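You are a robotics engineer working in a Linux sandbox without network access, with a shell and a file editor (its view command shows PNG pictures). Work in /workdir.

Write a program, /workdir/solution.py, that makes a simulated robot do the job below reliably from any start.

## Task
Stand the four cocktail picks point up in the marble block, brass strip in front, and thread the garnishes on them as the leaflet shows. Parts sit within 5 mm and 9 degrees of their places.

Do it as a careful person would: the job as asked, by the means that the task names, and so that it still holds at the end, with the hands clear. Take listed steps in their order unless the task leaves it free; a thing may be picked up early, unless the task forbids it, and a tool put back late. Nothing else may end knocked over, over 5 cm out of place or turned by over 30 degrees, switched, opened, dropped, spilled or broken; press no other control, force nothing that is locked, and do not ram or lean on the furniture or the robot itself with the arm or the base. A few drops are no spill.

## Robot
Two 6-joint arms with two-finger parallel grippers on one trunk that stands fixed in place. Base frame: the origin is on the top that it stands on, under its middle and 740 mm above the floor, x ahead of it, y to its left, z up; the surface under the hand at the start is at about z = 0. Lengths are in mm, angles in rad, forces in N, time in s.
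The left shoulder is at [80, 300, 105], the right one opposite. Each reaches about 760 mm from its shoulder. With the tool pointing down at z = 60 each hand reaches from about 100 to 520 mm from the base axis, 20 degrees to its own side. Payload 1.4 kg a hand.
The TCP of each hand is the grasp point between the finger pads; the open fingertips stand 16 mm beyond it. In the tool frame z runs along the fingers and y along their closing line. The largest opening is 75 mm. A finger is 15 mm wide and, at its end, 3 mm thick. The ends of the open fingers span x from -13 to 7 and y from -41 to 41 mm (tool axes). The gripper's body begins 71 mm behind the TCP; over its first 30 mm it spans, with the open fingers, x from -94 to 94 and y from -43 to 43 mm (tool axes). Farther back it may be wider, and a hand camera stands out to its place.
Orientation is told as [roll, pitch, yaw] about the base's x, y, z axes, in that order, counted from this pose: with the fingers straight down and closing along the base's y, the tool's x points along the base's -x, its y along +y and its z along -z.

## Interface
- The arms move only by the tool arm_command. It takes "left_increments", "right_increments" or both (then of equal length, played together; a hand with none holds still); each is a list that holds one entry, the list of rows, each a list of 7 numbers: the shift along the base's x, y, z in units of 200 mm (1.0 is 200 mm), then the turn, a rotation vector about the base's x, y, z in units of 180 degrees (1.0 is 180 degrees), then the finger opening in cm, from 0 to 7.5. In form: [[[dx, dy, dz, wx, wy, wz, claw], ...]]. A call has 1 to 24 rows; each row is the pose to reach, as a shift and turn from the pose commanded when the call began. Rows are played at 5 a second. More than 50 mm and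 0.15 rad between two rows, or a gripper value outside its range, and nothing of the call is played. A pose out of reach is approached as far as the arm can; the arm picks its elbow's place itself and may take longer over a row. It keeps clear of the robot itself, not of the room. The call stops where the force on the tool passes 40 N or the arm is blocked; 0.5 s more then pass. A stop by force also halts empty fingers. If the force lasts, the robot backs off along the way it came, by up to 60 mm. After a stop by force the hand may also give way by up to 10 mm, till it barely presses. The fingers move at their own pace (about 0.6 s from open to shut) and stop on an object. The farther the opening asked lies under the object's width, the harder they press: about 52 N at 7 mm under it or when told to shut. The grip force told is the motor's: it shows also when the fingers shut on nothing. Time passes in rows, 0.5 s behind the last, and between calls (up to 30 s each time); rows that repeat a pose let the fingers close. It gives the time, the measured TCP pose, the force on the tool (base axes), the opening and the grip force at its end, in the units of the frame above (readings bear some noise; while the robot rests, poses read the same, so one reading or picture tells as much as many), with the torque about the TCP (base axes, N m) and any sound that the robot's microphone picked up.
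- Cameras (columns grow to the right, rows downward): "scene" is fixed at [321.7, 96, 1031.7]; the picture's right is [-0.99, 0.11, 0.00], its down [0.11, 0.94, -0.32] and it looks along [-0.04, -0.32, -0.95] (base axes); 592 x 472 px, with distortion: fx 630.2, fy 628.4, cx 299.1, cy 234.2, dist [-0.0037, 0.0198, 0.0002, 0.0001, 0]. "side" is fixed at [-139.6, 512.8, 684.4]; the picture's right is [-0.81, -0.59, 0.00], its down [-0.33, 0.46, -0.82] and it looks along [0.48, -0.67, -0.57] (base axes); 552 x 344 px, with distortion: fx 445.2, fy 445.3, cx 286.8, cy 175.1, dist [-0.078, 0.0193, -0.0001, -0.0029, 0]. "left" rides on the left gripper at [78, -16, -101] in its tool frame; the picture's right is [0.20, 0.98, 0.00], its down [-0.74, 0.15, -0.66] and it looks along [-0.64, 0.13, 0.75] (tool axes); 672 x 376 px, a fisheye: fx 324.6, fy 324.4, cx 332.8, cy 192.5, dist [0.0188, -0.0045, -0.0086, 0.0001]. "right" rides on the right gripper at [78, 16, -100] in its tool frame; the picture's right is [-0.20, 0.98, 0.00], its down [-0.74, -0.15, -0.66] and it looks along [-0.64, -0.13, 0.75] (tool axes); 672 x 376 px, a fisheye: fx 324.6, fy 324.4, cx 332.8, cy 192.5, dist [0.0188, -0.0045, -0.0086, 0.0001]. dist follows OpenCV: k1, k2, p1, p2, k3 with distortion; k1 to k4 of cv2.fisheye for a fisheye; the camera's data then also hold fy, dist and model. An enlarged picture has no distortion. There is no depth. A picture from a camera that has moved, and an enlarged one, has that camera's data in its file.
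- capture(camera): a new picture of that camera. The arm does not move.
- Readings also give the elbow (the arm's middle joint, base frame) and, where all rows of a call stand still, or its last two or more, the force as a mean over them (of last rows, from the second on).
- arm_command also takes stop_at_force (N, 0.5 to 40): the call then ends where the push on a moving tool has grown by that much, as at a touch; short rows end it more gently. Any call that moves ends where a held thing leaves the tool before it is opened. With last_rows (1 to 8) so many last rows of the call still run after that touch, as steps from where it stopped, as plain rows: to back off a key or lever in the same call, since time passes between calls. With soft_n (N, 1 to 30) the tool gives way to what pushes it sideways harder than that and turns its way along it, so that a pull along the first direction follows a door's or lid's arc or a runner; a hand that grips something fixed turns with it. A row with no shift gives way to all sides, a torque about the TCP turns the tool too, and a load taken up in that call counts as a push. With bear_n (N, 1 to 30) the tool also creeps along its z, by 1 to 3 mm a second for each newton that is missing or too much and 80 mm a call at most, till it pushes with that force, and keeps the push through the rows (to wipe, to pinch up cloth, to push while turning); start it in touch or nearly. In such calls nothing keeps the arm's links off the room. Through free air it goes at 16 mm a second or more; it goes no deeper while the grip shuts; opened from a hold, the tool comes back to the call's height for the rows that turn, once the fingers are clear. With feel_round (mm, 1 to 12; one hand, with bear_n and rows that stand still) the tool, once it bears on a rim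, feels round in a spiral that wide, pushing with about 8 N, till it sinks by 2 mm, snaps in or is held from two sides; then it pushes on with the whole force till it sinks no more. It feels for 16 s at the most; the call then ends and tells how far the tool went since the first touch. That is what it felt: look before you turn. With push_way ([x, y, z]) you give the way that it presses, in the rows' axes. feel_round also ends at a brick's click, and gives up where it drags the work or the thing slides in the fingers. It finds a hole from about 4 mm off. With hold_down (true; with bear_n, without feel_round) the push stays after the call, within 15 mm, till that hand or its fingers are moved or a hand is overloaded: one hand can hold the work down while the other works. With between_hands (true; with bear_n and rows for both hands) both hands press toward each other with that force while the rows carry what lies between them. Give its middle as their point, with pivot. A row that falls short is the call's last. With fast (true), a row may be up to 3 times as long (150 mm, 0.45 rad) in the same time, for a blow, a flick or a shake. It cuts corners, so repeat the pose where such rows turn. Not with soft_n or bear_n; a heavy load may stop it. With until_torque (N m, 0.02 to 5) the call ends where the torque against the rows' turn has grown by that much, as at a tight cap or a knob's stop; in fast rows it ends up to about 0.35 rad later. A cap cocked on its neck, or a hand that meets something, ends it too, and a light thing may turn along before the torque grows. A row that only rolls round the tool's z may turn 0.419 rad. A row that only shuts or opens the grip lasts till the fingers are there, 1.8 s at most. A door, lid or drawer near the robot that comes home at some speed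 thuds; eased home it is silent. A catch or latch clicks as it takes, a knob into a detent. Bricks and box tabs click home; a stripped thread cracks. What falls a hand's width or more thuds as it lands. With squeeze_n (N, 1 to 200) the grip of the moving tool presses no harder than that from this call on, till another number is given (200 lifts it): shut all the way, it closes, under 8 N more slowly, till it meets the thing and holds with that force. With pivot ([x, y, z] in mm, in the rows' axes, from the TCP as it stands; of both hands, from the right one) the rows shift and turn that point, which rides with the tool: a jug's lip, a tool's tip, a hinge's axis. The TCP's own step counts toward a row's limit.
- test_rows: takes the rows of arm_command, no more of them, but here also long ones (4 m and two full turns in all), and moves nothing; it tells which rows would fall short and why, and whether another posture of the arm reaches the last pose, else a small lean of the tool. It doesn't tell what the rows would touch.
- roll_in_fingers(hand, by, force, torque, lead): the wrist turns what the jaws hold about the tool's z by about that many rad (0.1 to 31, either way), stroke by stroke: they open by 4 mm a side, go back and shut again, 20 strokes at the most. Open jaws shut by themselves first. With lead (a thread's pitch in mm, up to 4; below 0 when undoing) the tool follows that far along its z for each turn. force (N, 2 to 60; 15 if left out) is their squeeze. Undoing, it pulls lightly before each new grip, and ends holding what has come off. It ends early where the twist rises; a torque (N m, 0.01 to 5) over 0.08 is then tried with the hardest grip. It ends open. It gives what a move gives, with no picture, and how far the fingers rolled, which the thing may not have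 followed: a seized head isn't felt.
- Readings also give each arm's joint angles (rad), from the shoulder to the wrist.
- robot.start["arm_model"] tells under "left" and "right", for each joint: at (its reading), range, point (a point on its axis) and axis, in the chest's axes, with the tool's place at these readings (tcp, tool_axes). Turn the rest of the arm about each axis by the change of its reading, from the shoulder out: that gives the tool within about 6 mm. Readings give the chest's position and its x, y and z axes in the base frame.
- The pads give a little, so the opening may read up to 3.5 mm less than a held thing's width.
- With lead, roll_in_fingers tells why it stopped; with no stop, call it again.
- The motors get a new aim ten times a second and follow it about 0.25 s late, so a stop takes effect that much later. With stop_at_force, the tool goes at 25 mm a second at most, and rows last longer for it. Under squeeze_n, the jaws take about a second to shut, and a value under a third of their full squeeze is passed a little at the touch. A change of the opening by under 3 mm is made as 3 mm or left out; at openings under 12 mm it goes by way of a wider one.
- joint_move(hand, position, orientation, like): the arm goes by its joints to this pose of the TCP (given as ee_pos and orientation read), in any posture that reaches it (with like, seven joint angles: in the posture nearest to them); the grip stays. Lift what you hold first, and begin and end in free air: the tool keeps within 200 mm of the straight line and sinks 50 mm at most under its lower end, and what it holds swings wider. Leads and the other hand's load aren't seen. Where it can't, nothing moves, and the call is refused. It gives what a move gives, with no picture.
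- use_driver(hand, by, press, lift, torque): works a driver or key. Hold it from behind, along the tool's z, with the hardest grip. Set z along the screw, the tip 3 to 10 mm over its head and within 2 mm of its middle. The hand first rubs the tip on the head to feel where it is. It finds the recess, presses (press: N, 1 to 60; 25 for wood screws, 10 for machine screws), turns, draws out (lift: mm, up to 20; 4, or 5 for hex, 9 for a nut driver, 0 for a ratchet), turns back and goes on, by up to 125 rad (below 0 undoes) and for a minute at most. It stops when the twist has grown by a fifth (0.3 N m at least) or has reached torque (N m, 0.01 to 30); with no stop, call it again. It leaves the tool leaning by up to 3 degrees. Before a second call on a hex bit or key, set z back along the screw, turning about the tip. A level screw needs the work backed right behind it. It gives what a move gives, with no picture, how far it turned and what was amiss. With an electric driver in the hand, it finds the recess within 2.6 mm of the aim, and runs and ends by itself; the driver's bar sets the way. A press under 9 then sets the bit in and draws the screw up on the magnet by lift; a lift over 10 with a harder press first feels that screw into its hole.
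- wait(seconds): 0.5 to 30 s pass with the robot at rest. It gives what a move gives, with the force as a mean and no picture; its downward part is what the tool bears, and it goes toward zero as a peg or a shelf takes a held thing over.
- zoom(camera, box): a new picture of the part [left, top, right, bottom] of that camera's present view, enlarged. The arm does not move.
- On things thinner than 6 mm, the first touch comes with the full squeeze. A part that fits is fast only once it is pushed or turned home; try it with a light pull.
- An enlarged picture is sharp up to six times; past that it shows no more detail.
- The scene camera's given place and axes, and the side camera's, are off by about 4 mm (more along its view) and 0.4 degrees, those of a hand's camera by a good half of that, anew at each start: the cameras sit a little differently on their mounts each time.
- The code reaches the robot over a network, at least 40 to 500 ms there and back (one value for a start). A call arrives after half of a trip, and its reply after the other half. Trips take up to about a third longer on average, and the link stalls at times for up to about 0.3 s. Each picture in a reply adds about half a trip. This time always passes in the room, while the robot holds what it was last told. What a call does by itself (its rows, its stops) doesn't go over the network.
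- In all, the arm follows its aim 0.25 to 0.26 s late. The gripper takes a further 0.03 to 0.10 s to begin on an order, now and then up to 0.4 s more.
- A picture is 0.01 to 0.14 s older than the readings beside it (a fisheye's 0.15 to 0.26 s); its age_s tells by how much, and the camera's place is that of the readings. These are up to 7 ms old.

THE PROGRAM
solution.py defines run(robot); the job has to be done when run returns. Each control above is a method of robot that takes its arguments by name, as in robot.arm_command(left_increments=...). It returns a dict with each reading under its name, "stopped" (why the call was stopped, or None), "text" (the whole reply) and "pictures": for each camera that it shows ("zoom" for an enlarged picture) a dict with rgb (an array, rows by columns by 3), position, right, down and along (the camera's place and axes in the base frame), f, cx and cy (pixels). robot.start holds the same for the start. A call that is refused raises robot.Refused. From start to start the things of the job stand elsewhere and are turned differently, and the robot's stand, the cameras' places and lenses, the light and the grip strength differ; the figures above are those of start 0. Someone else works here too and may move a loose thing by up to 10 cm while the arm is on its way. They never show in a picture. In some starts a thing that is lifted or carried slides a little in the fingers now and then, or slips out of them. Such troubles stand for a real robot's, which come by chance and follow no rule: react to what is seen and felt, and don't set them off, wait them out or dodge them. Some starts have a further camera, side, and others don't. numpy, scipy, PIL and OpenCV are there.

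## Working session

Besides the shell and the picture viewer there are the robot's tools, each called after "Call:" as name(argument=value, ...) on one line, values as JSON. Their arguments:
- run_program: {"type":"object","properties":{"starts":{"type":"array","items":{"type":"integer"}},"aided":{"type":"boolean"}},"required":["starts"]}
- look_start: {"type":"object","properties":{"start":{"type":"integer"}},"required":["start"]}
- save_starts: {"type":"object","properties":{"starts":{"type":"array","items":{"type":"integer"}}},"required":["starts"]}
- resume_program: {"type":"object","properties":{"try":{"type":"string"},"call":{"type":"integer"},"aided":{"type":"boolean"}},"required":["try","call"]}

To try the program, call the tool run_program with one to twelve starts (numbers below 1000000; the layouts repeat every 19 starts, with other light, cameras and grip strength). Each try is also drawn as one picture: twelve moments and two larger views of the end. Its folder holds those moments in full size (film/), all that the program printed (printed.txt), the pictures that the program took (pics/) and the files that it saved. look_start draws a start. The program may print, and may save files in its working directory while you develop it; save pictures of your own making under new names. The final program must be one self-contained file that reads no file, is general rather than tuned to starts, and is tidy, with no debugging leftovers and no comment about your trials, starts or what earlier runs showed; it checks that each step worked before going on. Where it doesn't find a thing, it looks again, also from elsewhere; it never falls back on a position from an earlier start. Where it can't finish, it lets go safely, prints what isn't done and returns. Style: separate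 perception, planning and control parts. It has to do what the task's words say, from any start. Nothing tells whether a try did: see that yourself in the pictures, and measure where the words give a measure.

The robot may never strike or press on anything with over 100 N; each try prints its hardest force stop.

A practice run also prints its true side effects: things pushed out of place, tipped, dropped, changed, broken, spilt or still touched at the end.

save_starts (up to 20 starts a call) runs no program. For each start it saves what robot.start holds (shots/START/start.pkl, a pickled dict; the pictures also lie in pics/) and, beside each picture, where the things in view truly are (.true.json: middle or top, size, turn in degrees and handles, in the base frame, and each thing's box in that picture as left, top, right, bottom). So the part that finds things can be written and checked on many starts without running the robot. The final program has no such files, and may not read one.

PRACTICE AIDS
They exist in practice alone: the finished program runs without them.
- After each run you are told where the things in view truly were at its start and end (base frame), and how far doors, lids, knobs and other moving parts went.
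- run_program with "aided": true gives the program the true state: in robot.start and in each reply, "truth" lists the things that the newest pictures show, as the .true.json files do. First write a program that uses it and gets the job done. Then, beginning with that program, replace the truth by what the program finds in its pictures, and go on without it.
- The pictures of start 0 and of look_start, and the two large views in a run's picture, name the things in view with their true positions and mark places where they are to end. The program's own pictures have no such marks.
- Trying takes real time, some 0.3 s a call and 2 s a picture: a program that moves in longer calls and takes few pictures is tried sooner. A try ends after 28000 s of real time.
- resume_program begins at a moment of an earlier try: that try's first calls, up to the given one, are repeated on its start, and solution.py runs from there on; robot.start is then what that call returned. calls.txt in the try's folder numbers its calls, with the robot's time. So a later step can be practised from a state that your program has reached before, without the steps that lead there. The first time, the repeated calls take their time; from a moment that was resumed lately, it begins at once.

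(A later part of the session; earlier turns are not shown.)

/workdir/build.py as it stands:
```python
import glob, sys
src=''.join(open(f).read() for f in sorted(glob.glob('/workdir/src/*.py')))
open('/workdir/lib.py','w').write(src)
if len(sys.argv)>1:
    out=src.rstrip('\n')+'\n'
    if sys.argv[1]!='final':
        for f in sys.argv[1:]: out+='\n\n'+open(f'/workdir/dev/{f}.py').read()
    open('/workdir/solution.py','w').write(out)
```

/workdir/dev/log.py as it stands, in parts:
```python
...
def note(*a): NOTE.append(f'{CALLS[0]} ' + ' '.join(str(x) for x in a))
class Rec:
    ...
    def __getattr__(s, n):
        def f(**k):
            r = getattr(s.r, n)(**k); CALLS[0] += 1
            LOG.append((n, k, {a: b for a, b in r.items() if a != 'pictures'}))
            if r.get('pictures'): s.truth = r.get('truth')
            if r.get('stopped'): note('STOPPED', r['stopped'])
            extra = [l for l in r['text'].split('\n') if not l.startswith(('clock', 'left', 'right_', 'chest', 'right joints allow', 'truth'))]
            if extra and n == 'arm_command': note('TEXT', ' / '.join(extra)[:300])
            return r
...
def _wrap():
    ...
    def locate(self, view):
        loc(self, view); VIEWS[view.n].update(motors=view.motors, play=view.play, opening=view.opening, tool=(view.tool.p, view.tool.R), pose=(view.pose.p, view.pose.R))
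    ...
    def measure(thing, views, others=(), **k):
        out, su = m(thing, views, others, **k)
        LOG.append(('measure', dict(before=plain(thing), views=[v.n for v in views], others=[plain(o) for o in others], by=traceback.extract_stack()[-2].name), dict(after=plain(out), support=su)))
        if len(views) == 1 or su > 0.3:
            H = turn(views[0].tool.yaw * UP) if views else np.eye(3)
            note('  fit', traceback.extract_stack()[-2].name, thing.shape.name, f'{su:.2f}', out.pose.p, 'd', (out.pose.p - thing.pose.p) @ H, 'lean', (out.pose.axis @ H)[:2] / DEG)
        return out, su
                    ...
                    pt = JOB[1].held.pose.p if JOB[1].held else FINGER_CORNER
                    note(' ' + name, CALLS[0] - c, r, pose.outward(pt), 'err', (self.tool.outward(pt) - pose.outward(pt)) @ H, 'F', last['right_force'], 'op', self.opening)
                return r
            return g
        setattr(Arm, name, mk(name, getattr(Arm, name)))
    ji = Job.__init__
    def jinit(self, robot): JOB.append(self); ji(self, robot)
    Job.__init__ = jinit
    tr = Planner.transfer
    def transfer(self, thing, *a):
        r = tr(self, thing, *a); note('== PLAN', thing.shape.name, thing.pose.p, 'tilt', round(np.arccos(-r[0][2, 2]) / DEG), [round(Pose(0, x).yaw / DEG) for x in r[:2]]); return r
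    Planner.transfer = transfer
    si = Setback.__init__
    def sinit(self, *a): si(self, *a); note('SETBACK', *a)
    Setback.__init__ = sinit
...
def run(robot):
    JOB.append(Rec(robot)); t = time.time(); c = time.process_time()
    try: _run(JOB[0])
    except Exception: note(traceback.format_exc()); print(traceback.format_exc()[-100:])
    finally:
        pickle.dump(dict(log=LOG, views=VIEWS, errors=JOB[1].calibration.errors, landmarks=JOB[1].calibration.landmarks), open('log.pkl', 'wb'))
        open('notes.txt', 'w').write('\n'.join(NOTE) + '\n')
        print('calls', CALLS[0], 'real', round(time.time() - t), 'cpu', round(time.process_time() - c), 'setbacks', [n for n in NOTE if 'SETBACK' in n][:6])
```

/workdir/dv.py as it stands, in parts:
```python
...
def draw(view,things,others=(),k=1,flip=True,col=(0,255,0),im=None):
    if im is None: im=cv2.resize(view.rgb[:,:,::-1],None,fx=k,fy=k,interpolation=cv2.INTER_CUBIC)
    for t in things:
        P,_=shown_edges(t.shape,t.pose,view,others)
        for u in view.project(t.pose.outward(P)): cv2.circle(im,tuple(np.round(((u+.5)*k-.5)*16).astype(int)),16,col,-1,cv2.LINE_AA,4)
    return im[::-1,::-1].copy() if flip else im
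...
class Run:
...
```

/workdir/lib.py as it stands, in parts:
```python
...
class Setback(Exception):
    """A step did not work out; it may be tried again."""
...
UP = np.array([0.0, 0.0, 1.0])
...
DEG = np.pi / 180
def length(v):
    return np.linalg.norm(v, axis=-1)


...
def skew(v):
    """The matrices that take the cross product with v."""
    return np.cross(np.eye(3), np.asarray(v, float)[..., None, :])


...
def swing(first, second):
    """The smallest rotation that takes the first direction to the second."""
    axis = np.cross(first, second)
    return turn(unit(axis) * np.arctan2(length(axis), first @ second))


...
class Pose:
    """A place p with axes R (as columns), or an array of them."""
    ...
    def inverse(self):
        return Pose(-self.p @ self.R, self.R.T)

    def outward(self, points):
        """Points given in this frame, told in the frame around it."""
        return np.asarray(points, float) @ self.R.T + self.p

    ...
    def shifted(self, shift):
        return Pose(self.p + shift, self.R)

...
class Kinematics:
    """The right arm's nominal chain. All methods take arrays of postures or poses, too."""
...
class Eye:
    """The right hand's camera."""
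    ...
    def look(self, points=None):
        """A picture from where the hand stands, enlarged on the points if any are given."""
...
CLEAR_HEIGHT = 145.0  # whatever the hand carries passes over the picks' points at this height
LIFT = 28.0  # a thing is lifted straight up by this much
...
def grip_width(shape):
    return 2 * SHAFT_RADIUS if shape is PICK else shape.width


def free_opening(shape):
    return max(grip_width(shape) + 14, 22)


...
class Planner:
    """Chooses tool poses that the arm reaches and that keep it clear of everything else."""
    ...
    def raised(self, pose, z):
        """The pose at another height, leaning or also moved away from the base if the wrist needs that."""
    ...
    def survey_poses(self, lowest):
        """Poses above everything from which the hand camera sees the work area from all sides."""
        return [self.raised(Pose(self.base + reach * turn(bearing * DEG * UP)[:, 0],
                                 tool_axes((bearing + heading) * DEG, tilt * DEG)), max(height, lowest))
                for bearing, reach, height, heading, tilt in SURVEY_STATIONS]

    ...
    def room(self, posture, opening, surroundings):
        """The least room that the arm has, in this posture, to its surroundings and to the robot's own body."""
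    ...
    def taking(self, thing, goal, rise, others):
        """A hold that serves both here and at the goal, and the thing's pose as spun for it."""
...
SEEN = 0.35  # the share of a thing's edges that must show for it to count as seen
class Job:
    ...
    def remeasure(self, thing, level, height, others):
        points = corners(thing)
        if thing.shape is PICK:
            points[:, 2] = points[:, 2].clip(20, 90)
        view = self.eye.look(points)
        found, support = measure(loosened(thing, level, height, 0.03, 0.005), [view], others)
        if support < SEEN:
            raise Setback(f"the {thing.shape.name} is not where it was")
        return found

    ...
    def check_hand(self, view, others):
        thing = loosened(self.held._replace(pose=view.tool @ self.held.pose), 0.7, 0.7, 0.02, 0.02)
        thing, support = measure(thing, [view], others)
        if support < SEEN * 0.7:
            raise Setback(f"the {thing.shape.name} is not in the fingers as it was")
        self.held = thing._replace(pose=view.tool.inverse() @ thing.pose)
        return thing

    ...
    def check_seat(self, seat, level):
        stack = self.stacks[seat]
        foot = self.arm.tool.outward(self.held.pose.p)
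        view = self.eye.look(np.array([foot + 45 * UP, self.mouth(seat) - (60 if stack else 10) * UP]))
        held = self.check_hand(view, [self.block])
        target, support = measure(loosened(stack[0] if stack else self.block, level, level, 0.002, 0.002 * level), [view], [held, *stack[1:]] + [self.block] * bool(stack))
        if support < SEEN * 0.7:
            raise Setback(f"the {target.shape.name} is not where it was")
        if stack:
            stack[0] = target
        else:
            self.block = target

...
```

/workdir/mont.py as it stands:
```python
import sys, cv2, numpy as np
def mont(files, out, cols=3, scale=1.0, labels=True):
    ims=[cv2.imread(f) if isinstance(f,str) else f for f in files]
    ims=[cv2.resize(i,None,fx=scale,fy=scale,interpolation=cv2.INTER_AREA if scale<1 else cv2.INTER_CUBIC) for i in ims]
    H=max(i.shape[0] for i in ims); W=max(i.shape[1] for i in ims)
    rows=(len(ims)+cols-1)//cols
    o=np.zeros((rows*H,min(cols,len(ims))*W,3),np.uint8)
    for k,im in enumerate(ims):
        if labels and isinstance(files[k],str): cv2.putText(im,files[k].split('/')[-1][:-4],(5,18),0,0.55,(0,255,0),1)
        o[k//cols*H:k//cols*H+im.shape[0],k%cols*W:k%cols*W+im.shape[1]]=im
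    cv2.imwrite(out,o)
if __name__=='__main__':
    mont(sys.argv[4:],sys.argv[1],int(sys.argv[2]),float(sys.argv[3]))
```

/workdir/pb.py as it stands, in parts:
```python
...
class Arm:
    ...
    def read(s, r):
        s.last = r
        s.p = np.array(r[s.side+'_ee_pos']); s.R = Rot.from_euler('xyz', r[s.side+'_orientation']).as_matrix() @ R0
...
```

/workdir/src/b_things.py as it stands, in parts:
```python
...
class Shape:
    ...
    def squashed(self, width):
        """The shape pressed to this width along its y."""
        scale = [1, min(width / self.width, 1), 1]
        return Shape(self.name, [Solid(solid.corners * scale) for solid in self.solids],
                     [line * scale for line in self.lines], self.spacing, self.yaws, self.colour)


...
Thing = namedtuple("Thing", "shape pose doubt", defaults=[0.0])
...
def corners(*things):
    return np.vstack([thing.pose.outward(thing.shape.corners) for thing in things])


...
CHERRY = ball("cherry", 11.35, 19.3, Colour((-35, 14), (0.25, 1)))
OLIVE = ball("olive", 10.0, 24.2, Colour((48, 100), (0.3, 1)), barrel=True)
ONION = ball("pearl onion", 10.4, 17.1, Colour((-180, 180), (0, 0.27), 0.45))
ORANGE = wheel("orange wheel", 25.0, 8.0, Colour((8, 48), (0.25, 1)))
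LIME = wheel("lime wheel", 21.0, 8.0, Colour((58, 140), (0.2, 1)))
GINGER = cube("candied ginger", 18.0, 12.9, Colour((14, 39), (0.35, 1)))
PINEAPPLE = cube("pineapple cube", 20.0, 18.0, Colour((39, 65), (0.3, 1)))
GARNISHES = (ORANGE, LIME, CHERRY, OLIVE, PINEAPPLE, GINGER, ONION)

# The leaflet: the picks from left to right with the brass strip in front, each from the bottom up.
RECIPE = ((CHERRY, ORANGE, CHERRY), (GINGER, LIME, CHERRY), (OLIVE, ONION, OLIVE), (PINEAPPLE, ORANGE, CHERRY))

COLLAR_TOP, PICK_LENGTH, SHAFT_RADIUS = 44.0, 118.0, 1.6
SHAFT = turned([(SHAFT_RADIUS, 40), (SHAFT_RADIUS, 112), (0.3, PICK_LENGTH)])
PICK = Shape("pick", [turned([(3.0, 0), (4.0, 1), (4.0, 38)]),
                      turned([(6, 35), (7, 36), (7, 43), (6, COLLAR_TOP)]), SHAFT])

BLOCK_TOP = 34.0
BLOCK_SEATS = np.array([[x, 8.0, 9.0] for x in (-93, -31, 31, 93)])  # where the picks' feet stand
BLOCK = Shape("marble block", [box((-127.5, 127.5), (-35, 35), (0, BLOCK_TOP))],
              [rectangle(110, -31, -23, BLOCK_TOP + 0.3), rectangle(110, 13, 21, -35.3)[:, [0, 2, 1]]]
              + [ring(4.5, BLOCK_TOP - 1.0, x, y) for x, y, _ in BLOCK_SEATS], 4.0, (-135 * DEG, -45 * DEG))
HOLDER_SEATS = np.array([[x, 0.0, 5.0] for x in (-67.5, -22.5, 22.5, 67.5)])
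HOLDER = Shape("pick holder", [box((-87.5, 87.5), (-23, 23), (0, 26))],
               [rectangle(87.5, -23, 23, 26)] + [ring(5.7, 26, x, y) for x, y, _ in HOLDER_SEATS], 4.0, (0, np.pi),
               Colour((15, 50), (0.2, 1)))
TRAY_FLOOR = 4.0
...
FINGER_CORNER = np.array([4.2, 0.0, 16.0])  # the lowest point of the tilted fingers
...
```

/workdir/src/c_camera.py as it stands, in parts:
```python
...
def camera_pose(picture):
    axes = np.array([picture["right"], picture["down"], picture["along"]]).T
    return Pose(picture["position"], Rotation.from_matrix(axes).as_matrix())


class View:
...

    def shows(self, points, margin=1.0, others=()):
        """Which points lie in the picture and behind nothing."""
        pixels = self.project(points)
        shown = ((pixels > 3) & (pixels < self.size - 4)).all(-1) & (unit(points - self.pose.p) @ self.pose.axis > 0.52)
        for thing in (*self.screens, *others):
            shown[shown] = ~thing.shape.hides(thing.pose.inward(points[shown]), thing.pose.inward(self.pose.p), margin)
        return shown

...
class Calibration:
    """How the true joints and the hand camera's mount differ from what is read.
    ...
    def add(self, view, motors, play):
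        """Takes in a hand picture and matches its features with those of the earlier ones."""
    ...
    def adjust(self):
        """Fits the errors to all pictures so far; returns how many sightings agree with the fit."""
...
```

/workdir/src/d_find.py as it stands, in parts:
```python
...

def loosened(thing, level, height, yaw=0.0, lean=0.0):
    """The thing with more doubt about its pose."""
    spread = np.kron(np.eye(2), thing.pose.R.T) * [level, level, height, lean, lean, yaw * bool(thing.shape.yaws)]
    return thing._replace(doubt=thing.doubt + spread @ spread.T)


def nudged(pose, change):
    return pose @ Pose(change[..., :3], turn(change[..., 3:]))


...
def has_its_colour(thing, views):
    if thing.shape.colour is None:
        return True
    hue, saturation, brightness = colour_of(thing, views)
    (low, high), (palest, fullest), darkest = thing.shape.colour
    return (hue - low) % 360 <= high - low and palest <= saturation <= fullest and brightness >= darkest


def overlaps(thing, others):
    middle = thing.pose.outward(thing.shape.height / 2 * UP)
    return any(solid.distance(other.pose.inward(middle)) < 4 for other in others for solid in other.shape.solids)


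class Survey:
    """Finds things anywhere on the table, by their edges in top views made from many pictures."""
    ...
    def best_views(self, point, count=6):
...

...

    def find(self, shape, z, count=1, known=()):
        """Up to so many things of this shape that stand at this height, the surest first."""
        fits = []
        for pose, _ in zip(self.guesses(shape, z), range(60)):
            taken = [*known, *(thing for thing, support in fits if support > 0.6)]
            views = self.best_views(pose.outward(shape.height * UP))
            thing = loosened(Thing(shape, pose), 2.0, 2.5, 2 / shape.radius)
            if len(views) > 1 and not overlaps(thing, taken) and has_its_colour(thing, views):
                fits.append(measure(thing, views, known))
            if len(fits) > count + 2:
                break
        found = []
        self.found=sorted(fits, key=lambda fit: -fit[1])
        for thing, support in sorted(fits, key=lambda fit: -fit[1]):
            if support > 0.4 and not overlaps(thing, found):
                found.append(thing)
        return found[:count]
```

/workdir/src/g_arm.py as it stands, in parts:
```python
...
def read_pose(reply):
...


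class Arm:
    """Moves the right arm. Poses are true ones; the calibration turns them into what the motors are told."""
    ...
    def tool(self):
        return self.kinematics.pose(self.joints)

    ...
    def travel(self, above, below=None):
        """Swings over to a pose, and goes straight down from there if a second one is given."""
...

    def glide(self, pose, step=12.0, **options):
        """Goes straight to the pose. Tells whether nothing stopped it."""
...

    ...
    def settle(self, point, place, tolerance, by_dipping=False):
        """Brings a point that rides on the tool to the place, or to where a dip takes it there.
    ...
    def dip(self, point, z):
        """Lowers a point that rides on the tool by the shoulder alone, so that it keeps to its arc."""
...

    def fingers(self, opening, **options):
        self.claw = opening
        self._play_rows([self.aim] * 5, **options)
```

```bash
cd /workdir && python3 - <<'E'
p='src/d_find.py'; s=open(p).read()
s=s.replace("        self.found=sorted(fits, key=lambda fit: -fit[1])\n","")
s=s.replace('''def nudged(''','''def slid(thing, shift, lean):
    """The held thing with doubt about how it has slid and turned between the fingers."""
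    spread = np.diag([shift, 0.1 * shift, shift, 0.1 * lean, lean, 0.1 * lean * bool(thing.shape.yaws)])
    spread[:3, 3:] = skew(thing.shape.height / 2 * UP) @ spread[3:, 3:]
    return thing._replace(doubt=thing.doubt + spread @ spread.T)


def nudged(''')
s=s.replace('''def loosened(''','''SEEN = 0.42  # the share of a thing's edges that must show for it to count as seen


def loosened(''').replace("if support > 0.4 and not overlaps(thing, found)","if support > SEEN and not overlaps(thing, found)")
s+='''class Scene:
    """Where the things of the job were last seen."""

    def __init__(self):
        self.block = self.holder = None
        self.loose, self.stacks = [], [[] for _ in RECIPE]

    def things(self, without=None):
        things = [self.block, self.holder, *self.loose, *sum(self.stacks, [])]
        return [thing for thing in things if thing is not None and thing is not without]

    def missing(self):
        """The seats and shapes that are still to be set, in the leaflet's order."""
        return [(seat, shapes[layer]) for layer in range(len(RECIPE[0])) for seat, shapes in enumerate(RECIPE)
                if layer >= len(self.stacks[seat])]

    def goal(self, seat):
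        """The place of the next part at this seat of the block."""
        stack = self.stacks[seat]
        if not stack:
            return self.block.pose @ Pose(BLOCK_SEATS[seat])
        height = COLLAR_TOP + sum(thing.shape.height for thing in stack[1:])
        return Pose(stack[0].pose.outward(height * UP), self.block.pose.R)

    def mouth(self, seat):
        """Where the next part's foot enters: the top of the hole, or the pick's point."""
        stack = self.stacks[seat]
        if not stack:
            return self.block.pose.outward([*BLOCK_SEATS[seat, :2], BLOCK_TOP])
        return stack[0].pose.outward(PICK_LENGTH * UP)

    def take_in(self, survey):
        """Finds everything anew."""
        blocks = survey.find(BLOCK, 0.0)
        if not blocks:
            raise Setback("the marble block is not seen")
        self.block, self.loose, table = blocks[0], [], blocks[0].pose.p[2]
        self.holder = next(iter(survey.find(HOLDER, table, 1, blocks)), None)
        counts, self.stacks = [len(stack) for stack in self.stacks], [[] for _ in RECIPE]
        for seat, (shapes, count) in enumerate(zip(RECIPE, counts)):
            for layer, shape in enumerate(shapes[:count + 1]):
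                thing, support = survey.check(Thing(shape, self.goal(seat)), self.things())
                if layer < count or support > SEEN:
                    self.stacks[seat].append(thing)
        if self.holder is not None:
            table = self.holder.pose.p[2]
            picks = [survey.check(Thing(PICK, Pose(seat)), self.things()) for seat in self.holder.pose.outward(HOLDER_SEATS)]
            self.loose += [pick for pick, support in picks if support > SEEN]
        wanted = [shape for _, shape in self.missing()]
        for shape in GARNISHES:
            if shape in wanted:
                self.loose += survey.find(shape, table + TRAY_FLOOR, wanted.count(shape), self.things())


'''
s=s.replace('''    def find(self, shape''','''    def check(self, thing, known):
        """Measures a thing that may stand at a known place."""
        views = self.best_views(thing.pose.outward(min(thing.shape.height, COLLAR_TOP) * UP))
        if not views or not has_its_colour(thing, views):
            return thing, 0.0
        return measure(loosened(thing, 1.5, 1.5, 0.03, 0.01), views, known)

    def find(self, shape''')
open(p,'w').write(s)
p='src/b_things.py'; s=open(p).read()
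a=s.index("# The leaflet:"); b=s.index("COLLAR_TOP, PICK_LENGTH")
s=s[:a]+s[b:]
s=s.replace('''BLOCK_TOP = 34.0''','''# The leaflet: the block's seats from left to right with the brass strip in front, each from the bottom up.
RECIPE = ((PICK, CHERRY, ORANGE, CHERRY), (PICK, GINGER, LIME, CHERRY),
          (PICK, OLIVE, ONION, OLIVE), (PICK, PINEAPPLE, ORANGE, CHERRY))

BLOCK_TOP = 34.0''')
open(p,'w').write(s)
p='src/c_camera.py'; s=open(p).read()
s=s.replace("def shows(self, points, margin=1.0","def shows(self, points, margin=0.7")
open(p,'w').write(s)
E
cat > src/h_job.py <<'E'
# ======================================================================================
# The job
# ======================================================================================

class Job:
    """Sets the parts one by one, and looks anew at everything after any setback."""

    ATTEMPTS = 5  # for each part
    PICK_SQUEEZE, FOOD_SQUEEZE = 30, 4  # N

    def __init__(self, robot):
        mount = read_pose(robot.start).inverse() @ camera_pose(robot.start["pictures"]["right"])
        self.calibration = Calibration(Kinematics(robot.start), mount)
        self.arm = Arm(robot, self.calibration)
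        self.eye, self.planner, self.scene = Eye(robot, self.arm), Planner(self.calibration), Scene()
        self.held = None  # the thing in the fingers, in the tool's frame
        self.calibrated = False

    def run(self):
        failures, must_look = 0, True
        while self.scene.missing() and failures < self.ATTEMPTS:
            try:
                if must_look:
                    self.survey()
                    must_look = False
                    continue
                seat, shape = self.scene.missing()[0]
                if self.held is None:
                    self.fetch(seat, shape)
                self.put(seat, shape)
                failures = 0
            except Setback:
                failures, must_look = failures + 1, True
                if self.held is not None and not self.arm.holds(grip_width(self.held.shape)):
                    self.held = None

    # ---- getting about

    def clear_height(self):
        """The TCP's height at which the hand and its load pass over everything."""
        hang = 0.0 if self.held is None else length(self.held.pose.p)
        return CLEAR_HEIGHT + max(hang, 20.0)

    def rise(self):
        if self.arm.tool.p[2] < self.clear_height() - 8:
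            self.arm.glide(self.planner.raised(self.arm.tool, self.clear_height()), 15)

    def go_over(self, pose):
        self.rise()
        self.arm.travel(self.planner.raised(pose, max(self.clear_height(), pose.p[2])), pose)

    def survey(self):
        self.rise()
        if self.held is None:
            self.arm.claw = 14
        views = []
        for pose in self.planner.survey_poses(self.clear_height()):
            self.arm.travel(pose)
            views.append(self.eye.look())
        if not self.calibrated:
            for view in views:
                self.calibration.add(view, view.motors, view.play)
            self.calibrated = self.calibration.adjust() > 500
        for view in views:
            self.eye.locate(view)
        self.scene.take_in(Survey(views))

    # ---- looking closely

    def remeasure(self, thing, level, height, others):
        points = corners(thing)
        if thing.shape is PICK:
            points[:, 2] = points[:, 2].clip(20, 90)
        found, support = measure(loosened(thing, level, height, 0.03, 0.005), [self.eye.look(points)], others)
        if support < SEEN:
            raise Setback(f"the {thing.shape.name} is not where it was")
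        return found

    def check_hand(self, others, view=None):
        """Measures the held thing; gives it as it is in the room."""
        view = view or self.eye.look(self.arm.tool.outward(corners(self.held)))
        expected = loosened(self.held._replace(pose=view.tool @ self.held.pose), 0.15, 0.15, 0.01, 0.005)
        thing, support = measure(expected, [view], others)
        moved, moved_support = measure(slid(expected, 3.0, 0.12), [view], others)
        if moved_support > support + 0.05:
            thing, support = moved, moved_support
        if support < SEEN:
            raise Setback(f"the {thing.shape.name} is not in the fingers as it was")
        self.held = thing._replace(pose=view.tool.inverse() @ thing.pose)
        return thing

    def check_seat(self, seat, doubt):
        """Measures the held thing and what it is to go on or in, both in one picture."""
        scene, stack = self.scene, self.scene.stacks[seat]
        foot = self.arm.tool.outward(self.held.pose.p)
        view = self.eye.look(np.array([foot + (30 if stack else 50) * UP, scene.mouth(seat) - (50 if stack else 10) * UP]))
        held = self.check_hand([scene.block], view)
        if stack:
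            target, support = measure(loosened(stack[0], doubt / 2, doubt / 2, 0, doubt / 70), [view], [held, scene.block, *stack[1:]])
        else:
            target, support = measure(loosened(scene.block, doubt, doubt / 2, 0.002, 0.001), [view], [held])
        if support < SEEN:
            raise Setback(f"the {target.shape.name} is not where it was")
        if stack:
            stack[0] = target
        else:
            scene.block = target

    # ---- taking a part

    def fetch(self, seat, shape):
        """Takes the farthest loose thing of this shape that there is a grip for."""
        scene = self.scene
        for thing in sorted(scene.loose, key=lambda thing: -length(thing.pose.p - self.planner.base)):
            if thing.shape is shape:
                plan = self.planner.taking(thing, scene.goal(seat), self.stroke(seat), scene.things(without=thing))
                if plan is not None:
                    scene.loose = [other for other in scene.loose if other is not thing]
                    return self.take(Thing(shape, plan[1]), plan[0])
        raise Setback(f"no {shape.name} is seen that can be gripped")

    def take(self, thing, hold):
        arm, shape, others = self.arm, thing.shape, self.scene.things()
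        self.rise()
        arm.claw = free_opening(shape)
        grip = thing.pose @ hold.inverse()
        self.go_over(self.planner.raised(grip, grip.p[2] + 45))
        thing = self.remeasure(thing, 2.0, 1.2, others)
        arm.glide((thing.pose @ hold.inverse()).shifted(4 * UP))
        thing = self.remeasure(thing, 0.5, 0.4, others)
        arm.settle(FINGER_CORNER, (thing.pose @ hold.inverse()).outward(FINGER_CORNER), 1.0)
        arm.fingers(0, squeeze_n=self.PICK_SQUEEZE if shape is PICK else self.FOOD_SQUEEZE)
        if not arm.holds(grip_width(shape)):
            arm.fingers(free_opening(shape))
            raise Setback(f"the fingers did not close on the {shape.name}")
        self.held = as_gripped(thing, arm.tool, arm.opening)
        self.check_hand(others)
        arm.glide(arm.tool.shifted(LIFT * UP))
        self.check_hand(others)

    # ---- setting a part

    def stroke(self, seat):
        """How far a part goes straight down to its place."""
        return (self.scene.mouth(seat) - self.scene.goal(seat).p)[2] + 28

    def carrying(self, axes, place):
        """The tool's pose that has the held thing in these axes with its foot at the place."""
        return Pose(place, axes) @ self.held.pose.inverse()

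    def put(self, seat, shape):
        arm, scene = self.arm, self.scene
        axes = self.planner.setting(self.held, scene.goal(seat), self.stroke(seat), scene.things())
        self.go_over(self.carrying(axes, scene.mouth(seat) + 28 * UP))
        self.check_seat(seat, 1.5)
        for _ in range(3):
            arm.glide(self.carrying(axes, scene.mouth(seat) + 8 * UP))
            arm.settle(self.held.pose.p, scene.mouth(seat), 0.9, by_dipping=True)
            self.check_seat(seat, 0.4)
            arm.settle(self.held.pose.p, scene.mouth(seat), 0.45 if shape is PICK else 0.7, by_dipping=True)
            arm.dip(self.held.pose.p, scene.mouth(seat)[2] - 10)
            self.check_seat(seat, 0.4)
            if arm.tool.outward(self.held.pose.p)[2] < scene.mouth(seat)[2] - 5:
                break
        else:
            raise Setback(f"the {shape.name} did not go in")
        arm.glide(self.carrying(axes, scene.goal(seat).p + 2 * UP), 8, stop_at_force=12)
        self.check_hand([scene.block])
        arm.fingers(free_opening(shape) - 2)
        self.held = None
        scene.stacks[seat].append(self.remeasure(Thing(shape, scene.goal(seat)), 1.5, 1.0, scene.things()))


def run(robot):
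    job = Job(robot)
    job.run()
    job.rise()
    for seat, shape in job.scene.missing():
        print(f"Not done: the {shape.name} at seat {seat + 1}")
E
python3 - <<'E'
p='/workdir/src/d_find.py'; s=open(p).read()
s=s.replace('''def slid(''','''def as_gripped(thing, tool, opening):
    """The thing in the tool's frame, once the fingers have centred it, squared it up and squashed it."""
    pose = tool.inverse() @ thing.pose
    axes, middle = swing(pose.R[:, 1], np.array([0.0, 1.0, 0.0])) @ pose.R, thing.shape.height / 2 * UP
    shape = thing.shape if thing.shape is PICK else thing.shape.squashed(opening + 0.5)
    doubt = np.diag([0.6, 0.8, 0.4, 0.015, 0.015, 0.015 * bool(shape.yaws)]) ** 2
    return Thing(shape, Pose(pose.outward(middle) * [1, 0, 1] - axes @ middle, axes), doubt)


def slid(''')
open(p,'w').write(s)
p='/workdir/src/g_arm.py'; s=open(p).read()
s=s.replace('''    def fingers(''','''    def holds(self, width):
        """Whether the fingers are shut on something about this wide."""
        return self.claw == 0 and max(0.85 * width - 2, 1.0) < self.opening < width + 2

    def fingers(''')
open(p,'w').write(s)
p='/workdir/dev/log.py'; s=open(p).read()
a=s.index("    tr = Planner.transfer"); b=s.index("    si = Setback")
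s=s[:a]+'''    tk = Job.take
    def take(self, thing, hold):
        g = thing.pose @ hold.inverse(); note('== TAKE', thing.shape.name, thing.pose.p, 'tilt', round(np.arccos(-g.R[2, 2]) / DEG), 'heading', round(g.yaw / DEG)); return tk(self, thing, hold)
    Job.take = take
    st = Planner.setting
    def setting(self, held, *a):
        r = st(self, held, *a); note('== PUT', held.shape.name, 'heading', round(Pose(0, r @ held.pose.R.T).yaw / DEG)); return r
    Planner.setting = setting
    ti = Scene.take_in
    def take_in(self, survey):
        ti(self, survey); note('== SURVEY', [len(s) for s in self.stacks], [t.shape.name[:3] for t in self.loose])
    Scene.take_in = take_in
'''+s[b:]
s=s.replace("[n for n in NOTE if 'SETBACK' in n][:6]","[n.replace(' SETBACK','')[:60] for n in NOTE if 'SETBACK' in n or 'STOPPED' in n][:8]")
open(p,'w').write(s)
E
python3 build.py log && python3 -c "import solution"
```

```text
(no output)
```

Call:
run_program(starts=[7,13,18,1,2,3], aided=true)

```text
start 7: the program ran to its end; ended at 731 s after 461 calls; force stops 0; side effects: none; picture: runs/014_start7/film.png
truly, at the start (base frame, mm): marble pick block middle [390.0, -59.0, 17.0], turned -93.0 degrees; steel cocktail pick middle [172.0, -319.0, 64.0], turned -91.0 degrees; red cherry middle [199.0, -115.0, 14.0], turned -91.0 degrees; orange wheel middle [254.0, -164.0, 8.0], turned -91.0 degrees; red cherry middle [201.0, -5.0, 14.0], turned -91.0 degrees; steel cocktail pick middle [217.0, -320.0, 64.0], turned -91.0 degrees; candied ginger middle [189.0, -172.0, 11.0], turned -91.0 degrees; lime wheel middle [142.0, -58.0, 8.0], turned -91.0 degrees; red cherry middle [139.0, -170.0, 14.0], turned -91.0 degrees; steel cocktail pick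 middle [262.0, -320.0, 64.0], turned -91.0 degrees; green olive middle [145.0, 54.0, 16.0], turned -91.0 degrees; pearl onion middle [205.0, -60.0, 13.0], turned -91.0 degrees; green olive middle [261.0, -91.0, 16.0], turned -91.0 degrees; steel cocktail pick middle [307.0, -321.0, 64.0], turned -91.0 degrees; pineapple cube middle [195.0, 52.0, 13.0], turned -91.0 degrees; orange wheel middle [259.0, 42.0, 8.0], turned -91.0 degrees
truly, at the end (base frame, mm): marble pick block middle [390.0, -59.0, 17.0], turned -93.0 degrees; steel cocktail pick middle [393.0, -153.0, 68.0], turned -12.0 degrees; red cherry middle [199.0, -114.0, 14.0], turned -91.0 degrees; orange wheel middle [254.0, -164.0, 8.0], turned -91.0 degrees; red cherry middle [201.0, -4.0, 14.0], turned -91.0 degrees; steel cocktail pick middle [396.0, -90.0, 68.0], turned 19.0 degrees; candied ginger middle [400.0, -29.0, 60.0], turned 177.0 degrees; lime wheel middle [400.0, -29.0, 70.0], turned -123.0 degrees; red cherry middle [139.0, -170.0, 14.0], turned -91.0 degrees; steel cocktail pick middle [399.0, -29.0, 68.0], turned 27.0 degrees; green olive middle [397.0, -91.0, 65.0], turned -154.0 degrees; pearl onion middle [205.0, -59.0, 13.0], turned -91.0 degrees; green olive middle [261.0, -91.0, 16.0], turned -91.0 degrees; steel cocktail pick middle [402.0, 33.0, 68.0], turned -41.0 degrees; pineapple cube middle [391.0, -153.0, 62.0], turned 177.0 degrees; orange wheel middle [402.0, 32.0, 76.0], turned -87.0 degrees
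Not done: the pearl onion at seat 3
Not done: the orange wheel at seat 4
Not done: the cherry at seat 1
Not done: the cherry at seat 2
Not done: the olive at seat 3
Not done: the cherry at seat 4
calls 461 real 910 cpu 111 setbacks ['312 no pearl onion is seen that can be gripped', '350 no pearl onion is seen that can be gripped', '387 no pearl onion is seen that can be gripped', '424 no pearl onion is seen that can be gripped', '461 no pearl onion is seen that can be gripped']

start 13: the program ran to its end; ended at 791 s after 459 calls; force stops 0; side effects: none; picture: runs/014_start13/film.png
truly, at the start (base frame, mm): marble pick block middle [384.0, -96.0, 17.0], turned -92.0 degrees; steel cocktail pick middle [272.0, -316.0, 64.0], turned -102.0 degrees; red cherry middle [201.0, -127.0, 14.0], turned -95.0 degrees; orange wheel middle [253.0, -179.0, 8.0], turned -95.0 degrees; red cherry middle [210.0, -17.0, 14.0], turned -95.0 degrees; steel cocktail pick middle [316.0, -325.0, 64.0], turned -102.0 degrees; candied ginger middle [188.0, -183.0, 11.0], turned -95.0 degrees; lime wheel middle [148.0, -67.0, 8.0], turned -95.0 degrees; red cherry middle [138.0, -178.0, 14.0], turned -95.0 degrees; steel cocktail pick middle [360.0, -335.0, 64.0], turned -102.0 degrees; green olive middle [158.0, 45.0, 16.0], turned -95.0 degrees; pearl onion middle [211.0, -72.0, 13.0], turned -95.0 degrees; green olive middle [265.0, -107.0, 16.0], turned -95.0 degrees; steel cocktail pick middle [404.0, -344.0, 64.0], turned -102.0 degrees; pineapple cube middle [207.0, 40.0, 13.0], turned -95.0 degrees; orange wheel middle [271.0, 26.0, 8.0], turned -95.0 degrees
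truly, at the end (base frame, mm): marble pick block middle [384.0, -96.0, 17.0], turned -92.0 degrees; steel cocktail pick middle [389.0, -190.0, 68.0], turned -58.0 degrees; red cherry middle [201.0, -126.0, 14.0], turned -95.0 degrees; orange wheel middle [254.0, -179.0, 8.0], turned -95.0 degrees; red cherry middle [211.0, -17.0, 14.0], turned -95.0 degrees; steel cocktail pick middle [391.0, -128.0, 68.0], turned -67.0 degrees; candied ginger middle [392.0, -67.0, 60.0], turned 179.0 degrees; lime wheel middle [394.0, -66.0, 70.0], turned -129.0 degrees; red cherry middle [138.0, -178.0, 14.0], turned -95.0 degrees; steel cocktail pick middle [393.0, -66.0, 68.0], turned -59.0 degrees; green olive middle [392.0, -128.0, 65.0], turned -157.0 degrees; pearl onion middle [211.0, -72.0, 13.0], turned -95.0 degrees; green olive middle [265.0, -107.0, 16.0], turned -95.0 degrees; steel cocktail pick middle [395.0, -4.0, 68.0], turned -52.0 degrees; pineapple cube middle [388.0, -191.0, 62.0], turned 179.0 degrees; orange wheel middle [395.0, -5.0, 76.0], turned -97.0 degrees
Not done: the pearl onion at seat 3
Not done: the orange wheel at seat 4
Not done: the cherry at seat 1
Not done: the cherry at seat 2
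Not done: the olive at seat 3
Not done: the cherry at seat 4
calls 459 real 951 cpu 111 setbacks ['310 no pearl onion is seen that can be gripped', '348 no pearl onion is seen that can be gripped', '385 no pearl onion is seen that can be gripped', '422 no pearl onion is seen that can be gripped', '459 no pearl onion is seen that can be gripped']

start 18: the program ran to its end; ended at 1029 s after 683 calls; force stops 0; side effects: none; picture: runs/014_start18/film.png
truly, at the start (base frame, mm): marble pick block middle [450.0, -135.0, 17.0], turned -98.0 degrees; steel cocktail pick middle [167.0, -330.0, 64.0], turned -91.0 degrees; red cherry middle [250.0, -180.0, 14.0], turned -94.0 degrees; orange wheel middle [303.0, -231.0, 8.0], turned -94.0 degrees; red cherry middle [257.0, -70.0, 14.0], turned -94.0 degrees; steel cocktail pick middle [212.0, -330.0, 64.0], turned -91.0 degrees; candied ginger middle [238.0, -236.0, 11.0], turned -94.0 degrees; lime wheel middle [195.0, -121.0, 8.0], turned -94.0 degrees; red cherry middle [188.0, -233.0, 14.0], turned -94.0 degrees; steel cocktail pick middle [257.0, -331.0, 64.0], turned -91.0 degrees; green olive middle [203.0, -9.0, 16.0], turned -94.0 degrees; pearl onion middle [258.0, -125.0, 13.0], turned -94.0 degrees; green olive middle [313.0, -159.0, 16.0], turned -94.0 degrees; steel cocktail pick middle [302.0, -331.0, 64.0], turned -91.0 degrees; pineapple cube middle [252.0, -13.0, 13.0], turned -94.0 degrees; orange wheel middle [317.0, -26.0, 8.0], turned -94.0 degrees
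truly, at the end (base frame, mm): marble pick block middle [450.0, -135.0, 17.0], turned -98.0 degrees; steel cocktail pick middle [449.0, -227.0, 68.0], turned 1.0 degrees; red cherry middle [462.0, -105.0, 84.0], turned -150.0 degrees; orange wheel middle [451.0, -226.0, 75.0], turned -98.0 degrees; red cherry middle [462.0, -42.0, 90.0], turned -126.0 degrees; steel cocktail pick middle [453.0, -167.0, 68.0], turned 13.0 degrees; candied ginger middle [462.0, -105.0, 60.0], turned 172.0 degrees; lime wheel middle [462.0, -105.0, 70.0], turned -163.0 degrees; red cherry middle [451.0, -226.0, 88.0], turned -178.0 degrees; steel cocktail pick middle [462.0, -106.0, 68.0], turned 36.0 degrees; green olive middle [454.0, -167.0, 65.0], turned -156.0 degrees; pearl onion middle [453.0, -167.0, 86.0], turned -133.0 degrees; green olive middle [454.0, -167.0, 106.0], turned -103.0 degrees; steel cocktail pick middle [473.0, -41.0, 68.0], turned -44.0 degrees; pineapple cube middle [449.0, -227.0, 62.0], turned 176.0 degrees; orange wheel middle [475.0, -40.0, 76.0], turned -73.0 degrees
calls 683 real 1319 cpu 133 setbacks ['295 the orange wheel is not where it was', '357 no pearl onion is seen that can be gripped', '395 no pearl onion is seen that can be gripped', '486 the orange wheel did not go in', '538 the orange wheel is not where it was']

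start 1: the program ran to its end; ended at 768 s after 487 calls; force stops 0; side effects: none; picture: runs/014_start1/film.png
truly, at the start (base frame, mm): marble pick block middle [403.0, -61.0, 17.0], turned -83.0 degrees; steel cocktail pick middle [243.0, -268.0, 64.0], turned -101.0 degrees; red cherry middle [213.0, -118.0, 14.0], turned -86.0 degrees; orange wheel middle [273.0, -162.0, 8.0], turned -86.0 degrees; red cherry middle [205.0, -9.0, 14.0], turned -86.0 degrees; steel cocktail pick middle [287.0, -276.0, 64.0], turned -101.0 degrees; candied ginger middle [209.0, -176.0, 11.0], turned -86.0 degrees; lime wheel middle [151.0, -68.0, 8.0], turned -86.0 degrees; red cherry middle [159.0, -179.0, 14.0], turned -86.0 degrees; steel cocktail pick middle [331.0, -285.0, 64.0], turned -101.0 degrees; green olive middle [143.0, 44.0, 16.0], turned -86.0 degrees; pearl onion middle [214.0, -63.0, 13.0], turned -86.0 degrees; green olive middle [273.0, -89.0, 16.0], turned -86.0 degrees; steel cocktail pick middle [375.0, -293.0, 64.0], turned -101.0 degrees; pineapple cube middle [193.0, 48.0, 13.0], turned -86.0 degrees; orange wheel middle [258.0, 43.0, 8.0], turned -86.0 degrees
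truly, at the end (base frame, mm): marble pick block middle [403.0, -61.0, 17.0], turned -83.0 degrees; steel cocktail pick middle [414.0, -91.0, 68.0], turned -116.0 degrees; red cherry middle [213.0, -118.0, 14.0], turned -86.0 degrees; orange wheel middle [273.0, -162.0, 8.0], turned -86.0 degrees; red cherry middle [205.0, -8.0, 14.0], turned -86.0 degrees; steel cocktail pick middle [423.0, -153.0, 68.0], turned -85.0 degrees; candied ginger middle [406.0, -28.0, 60.0], turned -173.0 degrees; lime wheel middle [408.0, -29.0, 70.0], turned -129.0 degrees; red cherry middle [159.0, -179.0, 14.0], turned -86.0 degrees; steel cocktail pick middle [408.0, -29.0, 68.0], turned -65.0 degrees; green olive middle [415.0, -92.0, 65.0], turned -141.0 degrees; pearl onion middle [214.0, -63.0, 13.0], turned -86.0 degrees; green olive middle [273.0, -89.0, 16.0], turned -86.0 degrees; steel cocktail pick middle [400.0, 32.0, 68.0], turned -34.0 degrees; pineapple cube middle [421.0, -152.0, 62.0], turned -172.0 degrees; orange wheel middle [400.0, 31.0, 76.0], turned -71.0 degrees
Not done: the pearl onion at seat 3
Not done: the orange wheel at seat 4
Not done: the cherry at seat 1
Not done: the cherry at seat 2
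Not done: the olive at seat 3
Not done: the cherry at seat 4
calls 487 real 961 cpu 121 setbacks ['109 no pick is seen that can be gripped', '338 no pearl onion is seen that can be gripped', '376 no pearl onion is seen that can be gripped', '413 no pearl onion is seen that can be gripped', '450 no pearl onion is seen that can be gripped', '487 no pearl onion is seen that can be gripped']

start 2: the program ran to its end; ended at 725 s after 449 calls; force stops 0; side effects: none; picture: runs/014_start2/film.png
truly, at the start (base frame, mm): marble pick block middle [452.0, -173.0, 17.0], turned -85.0 degrees; steel cocktail pick middle [277.0, -367.0, 64.0], turned -91.0 degrees; red cherry middle [270.0, -174.0, 14.0], turned -86.0 degrees; orange wheel middle [330.0, -218.0, 8.0], turned -86.0 degrees; red cherry middle [261.0, -65.0, 14.0], turned -86.0 degrees; steel cocktail pick middle [322.0, -368.0, 64.0], turned -91.0 degrees; candied ginger middle [266.0, -232.0, 11.0], turned -86.0 degrees; lime wheel middle [207.0, -124.0, 8.0], turned -86.0 degrees; red cherry middle [216.0, -236.0, 14.0], turned -86.0 degrees; steel cocktail pick middle [367.0, -369.0, 64.0], turned -91.0 degrees; green olive middle [199.0, -12.0, 16.0], turned -86.0 degrees; pearl onion middle [270.0, -119.0, 13.0], turned -86.0 degrees; green olive middle [329.0, -144.0, 16.0], turned -86.0 degrees; steel cocktail pick middle [412.0, -370.0, 64.0], turned -91.0 degrees; pineapple cube middle [249.0, -8.0, 13.0], turned -86.0 degrees; orange wheel middle [314.0, -12.0, 8.0], turned -86.0 degrees
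truly, at the end (base frame, mm): marble pick block middle [452.0, -173.0, 17.0], turned -85.0 degrees; steel cocktail pick middle [467.0, -264.0, 68.0], turned -71.0 degrees; red cherry middle [270.0, -174.0, 14.0], turned -86.0 degrees; orange wheel middle [330.0, -218.0, 8.0], turned -86.0 degrees; red cherry middle [261.0, -65.0, 14.0], turned -86.0 degrees; steel cocktail pick middle [462.0, -204.0, 68.0], turned -72.0 degrees; candied ginger middle [456.0, -141.0, 60.0], turned -175.0 degrees; lime wheel middle [457.0, -140.0, 70.0], turned -65.0 degrees; red cherry middle [216.0, -236.0, 14.0], turned -86.0 degrees; steel cocktail pick middle [457.0, -141.0, 68.0], turned -64.0 degrees; green olive middle [462.0, -203.0, 65.0], turned -149.0 degrees; pearl onion middle [270.0, -119.0, 13.0], turned -86.0 degrees; green olive middle [329.0, -144.0, 16.0], turned -86.0 degrees; steel cocktail pick middle [452.0, -80.0, 68.0], turned -56.0 degrees; pineapple cube middle [468.0, -265.0, 62.0], turned -175.0 degrees; orange wheel middle [453.0, -80.0, 76.0], turned -126.0 degrees
Not done: the pearl onion at seat 3
Not done: the orange wheel at seat 4
Not done: the cherry at seat 1
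Not done: the cherry at seat 2
Not done: the olive at seat 3
Not done: the cherry at seat 4
calls 449 real 880 cpu 108 setbacks ['300 no pearl onion is seen that can be gripped', '338 no pearl onion is seen that can be gripped', '375 no pearl onion is seen that can be gripped', '412 no pearl onion is seen that can be gripped', '449 no pearl onion is seen that can be gripped']

start 3: the program ran to its end; ended at 901 s after 457 calls; force stops 0; side effects: none; picture: runs/014_start3/film.png
truly, at the start (base frame, mm): marble pick block middle [452.0, -165.0, 17.0], turned -90.0 degrees; steel cocktail pick middle [217.0, -393.0, 64.0], turned -75.0 degrees; red cherry middle [264.0, -189.0, 14.0], turned -91.0 degrees; orange wheel middle [320.0, -238.0, 8.0], turned -91.0 degrees; red cherry middle [266.0, -79.0, 14.0], turned -91.0 degrees; steel cocktail pick middle [261.0, -381.0, 64.0], turned -75.0 degrees; candied ginger middle [255.0, -246.0, 11.0], turned -91.0 degrees; lime wheel middle [207.0, -133.0, 8.0], turned -91.0 degrees; red cherry middle [205.0, -245.0, 14.0], turned -91.0 degrees; steel cocktail pick middle [304.0, -370.0, 64.0], turned -75.0 degrees; green olive middle [209.0, -21.0, 16.0], turned -91.0 degrees; pearl onion middle [270.0, -134.0, 13.0], turned -91.0 degrees; green olive middle [326.0, -165.0, 16.0], turned -91.0 degrees; steel cocktail pick middle [347.0, -358.0, 64.0], turned -75.0 degrees; pineapple cube middle [259.0, -22.0, 13.0], turned -91.0 degrees; orange wheel middle [324.0, -32.0, 8.0], turned -91.0 degrees
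truly, at the end (base frame, mm): marble pick block middle [452.0, -165.0, 17.0], turned -90.0 degrees; steel cocktail pick middle [460.0, -258.0, 68.0], turned 15.0 degrees; red cherry middle [264.0, -189.0, 14.0], turned -91.0 degrees; orange wheel middle [465.0, -69.0, 84.0], turned -46.0 degrees; red cherry middle [266.0, -79.0, 14.0], turned -91.0 degrees; steel cocktail pick middle [460.0, -196.0, 68.0], turned 31.0 degrees; candied ginger middle [460.0, -135.0, 60.0], turned -90.0 degrees; lime wheel middle [207.0, -133.0, 8.0], turned -91.0 degrees; red cherry middle [205.0, -245.0, 14.0], turned -91.0 degrees; steel cocktail pick middle [459.0, -134.0, 68.0], turned -51.0 degrees; green olive middle [461.0, -197.0, 65.0], turned -151.0 degrees; pearl onion middle [270.0, -134.0, 13.0], turned -91.0 degrees; green olive middle [326.0, -165.0, 16.0], turned -91.0 degrees; steel cocktail pick middle [463.0, -70.0, 68.0], turned -44.0 degrees; pineapple cube middle [460.0, -257.0, 62.0], turned -179.0 degrees; orange wheel middle [464.0, -69.0, 76.0], turned -75.0 degrees
Not done: the orange wheel at seat 1
Not done: the lime wheel at seat 2
Not done: the pearl onion at seat 3
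Not done: the orange wheel at seat 4
Not done: the cherry at seat 1
Not done: the cherry at seat 2
Not done: the olive at seat 3
Not done: the cherry at seat 4
calls 457 real 1025 cpu 114 setbacks ['282 the orange wheel is not where it was', '345 the orange wheel is not where it was', '383 no orange wheel is seen that can be gripped', '420 no orange wheel is seen that can be gripped', '457 no orange wheel is seen that can be gripped']
```

```bash
cd /workdir; awk '$1>=268 && $1<=283' runs/014_start3/notes.txt | cut -c1-150; cat > fits.py <<'E'
from dv import *
# usage: fits.py cols scale run:view,view ...
ims=[]
for a in sys.argv[3:]:
  name,ns=a.split(':'); r=Run(name)
  for n in map(int,ns.split(',')):
    n=min(r.D['views'],key=lambda k:abs(k-n)); v=r.view(n); im=None; best={}
    for k,o in r.fits:
        if k['views']==[n] and o['support']>best.get(o['after'][0],[-1])[0]+.05: best[o['after'][0]]=(o['support'],k,o)
    for su,k,o in best.values(): im=draw(v,[thing(o['after'])],[thing(x) for x in k['others']],flip=False,im=im)
    if im is None: im=draw(v,[],flip=False)
    if 'tool' in r.D['views'][n]: im=im[::-1,::-1].copy()
    cv2.putText(im,f'{name[4:]} {n} '+' '.join(f'{b[0]:.2f}' for b in best.values()),(5,25),0,0.8,(0,255,0),2); ims.append(im)
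mont(ims,'v/a.png',int(sys.argv[1]),float(sys.argv[2]))
E
python3 fits.py 3 0.6 014_start3:278,280,282 014_start18:295,486,538
```

```text
268   fit check_hand orange wheel 0.82 [453.8 -74.6 126.8] d [-0.1  0.   0.1] lean [ 0.6 -0.4]
268   fit check_hand orange wheel 0.83 [453.7 -74.8 126.9] d [-0.3  0.1  0.2] lean [ 0.7 -0.4]
268   fit check_seat pick 0.88 [453.7 -73.6   4.6] d [-0.1  0.3  0.1] lean [-0.3 -0.3]
268  settle 0 True [453.9 -74.4 122.6] err [-0.2  0.   4.2] F [0.4, 0.9, 1.5] op 44.2
269  dip 1 None 112.61284575136389 err [ 4.7 -2.7  1. ] F [-3.5, -0.7, 2.9] op 44.2
270   fit check_hand orange wheel 0.81 [458.6 -71.7 123.7] d [-0.1  0.   0. ] lean [ 0.  -0.2]
270   fit check_hand orange wheel 0.82 [458.5 -71.9 123.8] d [-0.3  0.   0.2] lean [ 0.2 -0.2]
270   fit check_seat pick 0.84 [453.7 -73.6   4.6] d [-0.  0. -0.] lean [-0.3 -0.9]
271  glide 1 True [455.  -75.  130.6] err [ 1.2 -1.  -3.4] F [4.5, 2.6, 0.7] op 44.2
273  settle 2 True [455.  -75.  122.6] err [-0.8  0.4  3.3] F [-1.2, 0.0, -1.6] op 44.2
274   fit check_hand orange wheel 0.81 [454.1 -75.6 125.9] d [-0.  0.  0.] lean [ 0.7 -0.6]
274   fit check_hand orange wheel 0.81 [454.1 -75.7 126. ] d [-0.2  0.   0.1] lean [ 0.8 -0.6]
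274   fit check_seat pick 0.84 [453.4 -73.5   4.7] d [-0.   0.3  0.1] lean [-0.3 -0.3]
276  settle 2 True [453.6 -74.3 122.7] err [0.2 0.  4. ] F [-3.6, -1.0, -2.3] op 44.2
277  dip 1 None 112.68428819344462 err [ -0.1   0.6 -10.1] F [1.3, 0.6, 1.3] op 44.2
278   fit check_hand orange wheel 0.80 [453.1 -74.1 112.6] d [-0.  0.  0.] lean [ 2.  -2.1]
278   fit check_hand orange wheel 0.80 [453.  -74.2 112.7] d [-0.2  0.   0.1] lean [ 2.  -2.1]
278   fit check_seat pick 0.79 [453.2 -73.4   4.7] d [-0.   0.2  0. ] lean [-0.3 -0.1]
279  glide 1 True [453.1 -73.7  70. ] err [ 0.2 -3.  -0.3] F [3.0, 0.9, 1.9] op 44.2
280   fit check_hand orange wheel 0.77 [455.9 -75.   69.8] d [-0.   0.   0.1] lean [0.1 0.1]
280   fit check_hand orange wheel 0.78 [455.8 -75.2  69.9] d [-0.2  0.   0.2] lean [0.2 0.1]
281  fingers (np.float64(62.0),) {} -> 62.2 0.0
282   fit remeasure orange wheel 0.41 [457.1 -72.5  68.3] d [ 3.  -2.8  0.3] lean [ 0.3 -0. ]
282 SETBACK the orange wheel is not where it was
283  glide 1 True [458.6 -72.6 149.1] err [-0.2  1.1  0.4] F [-3.5, -1.6, -1.8] op 62.2
```

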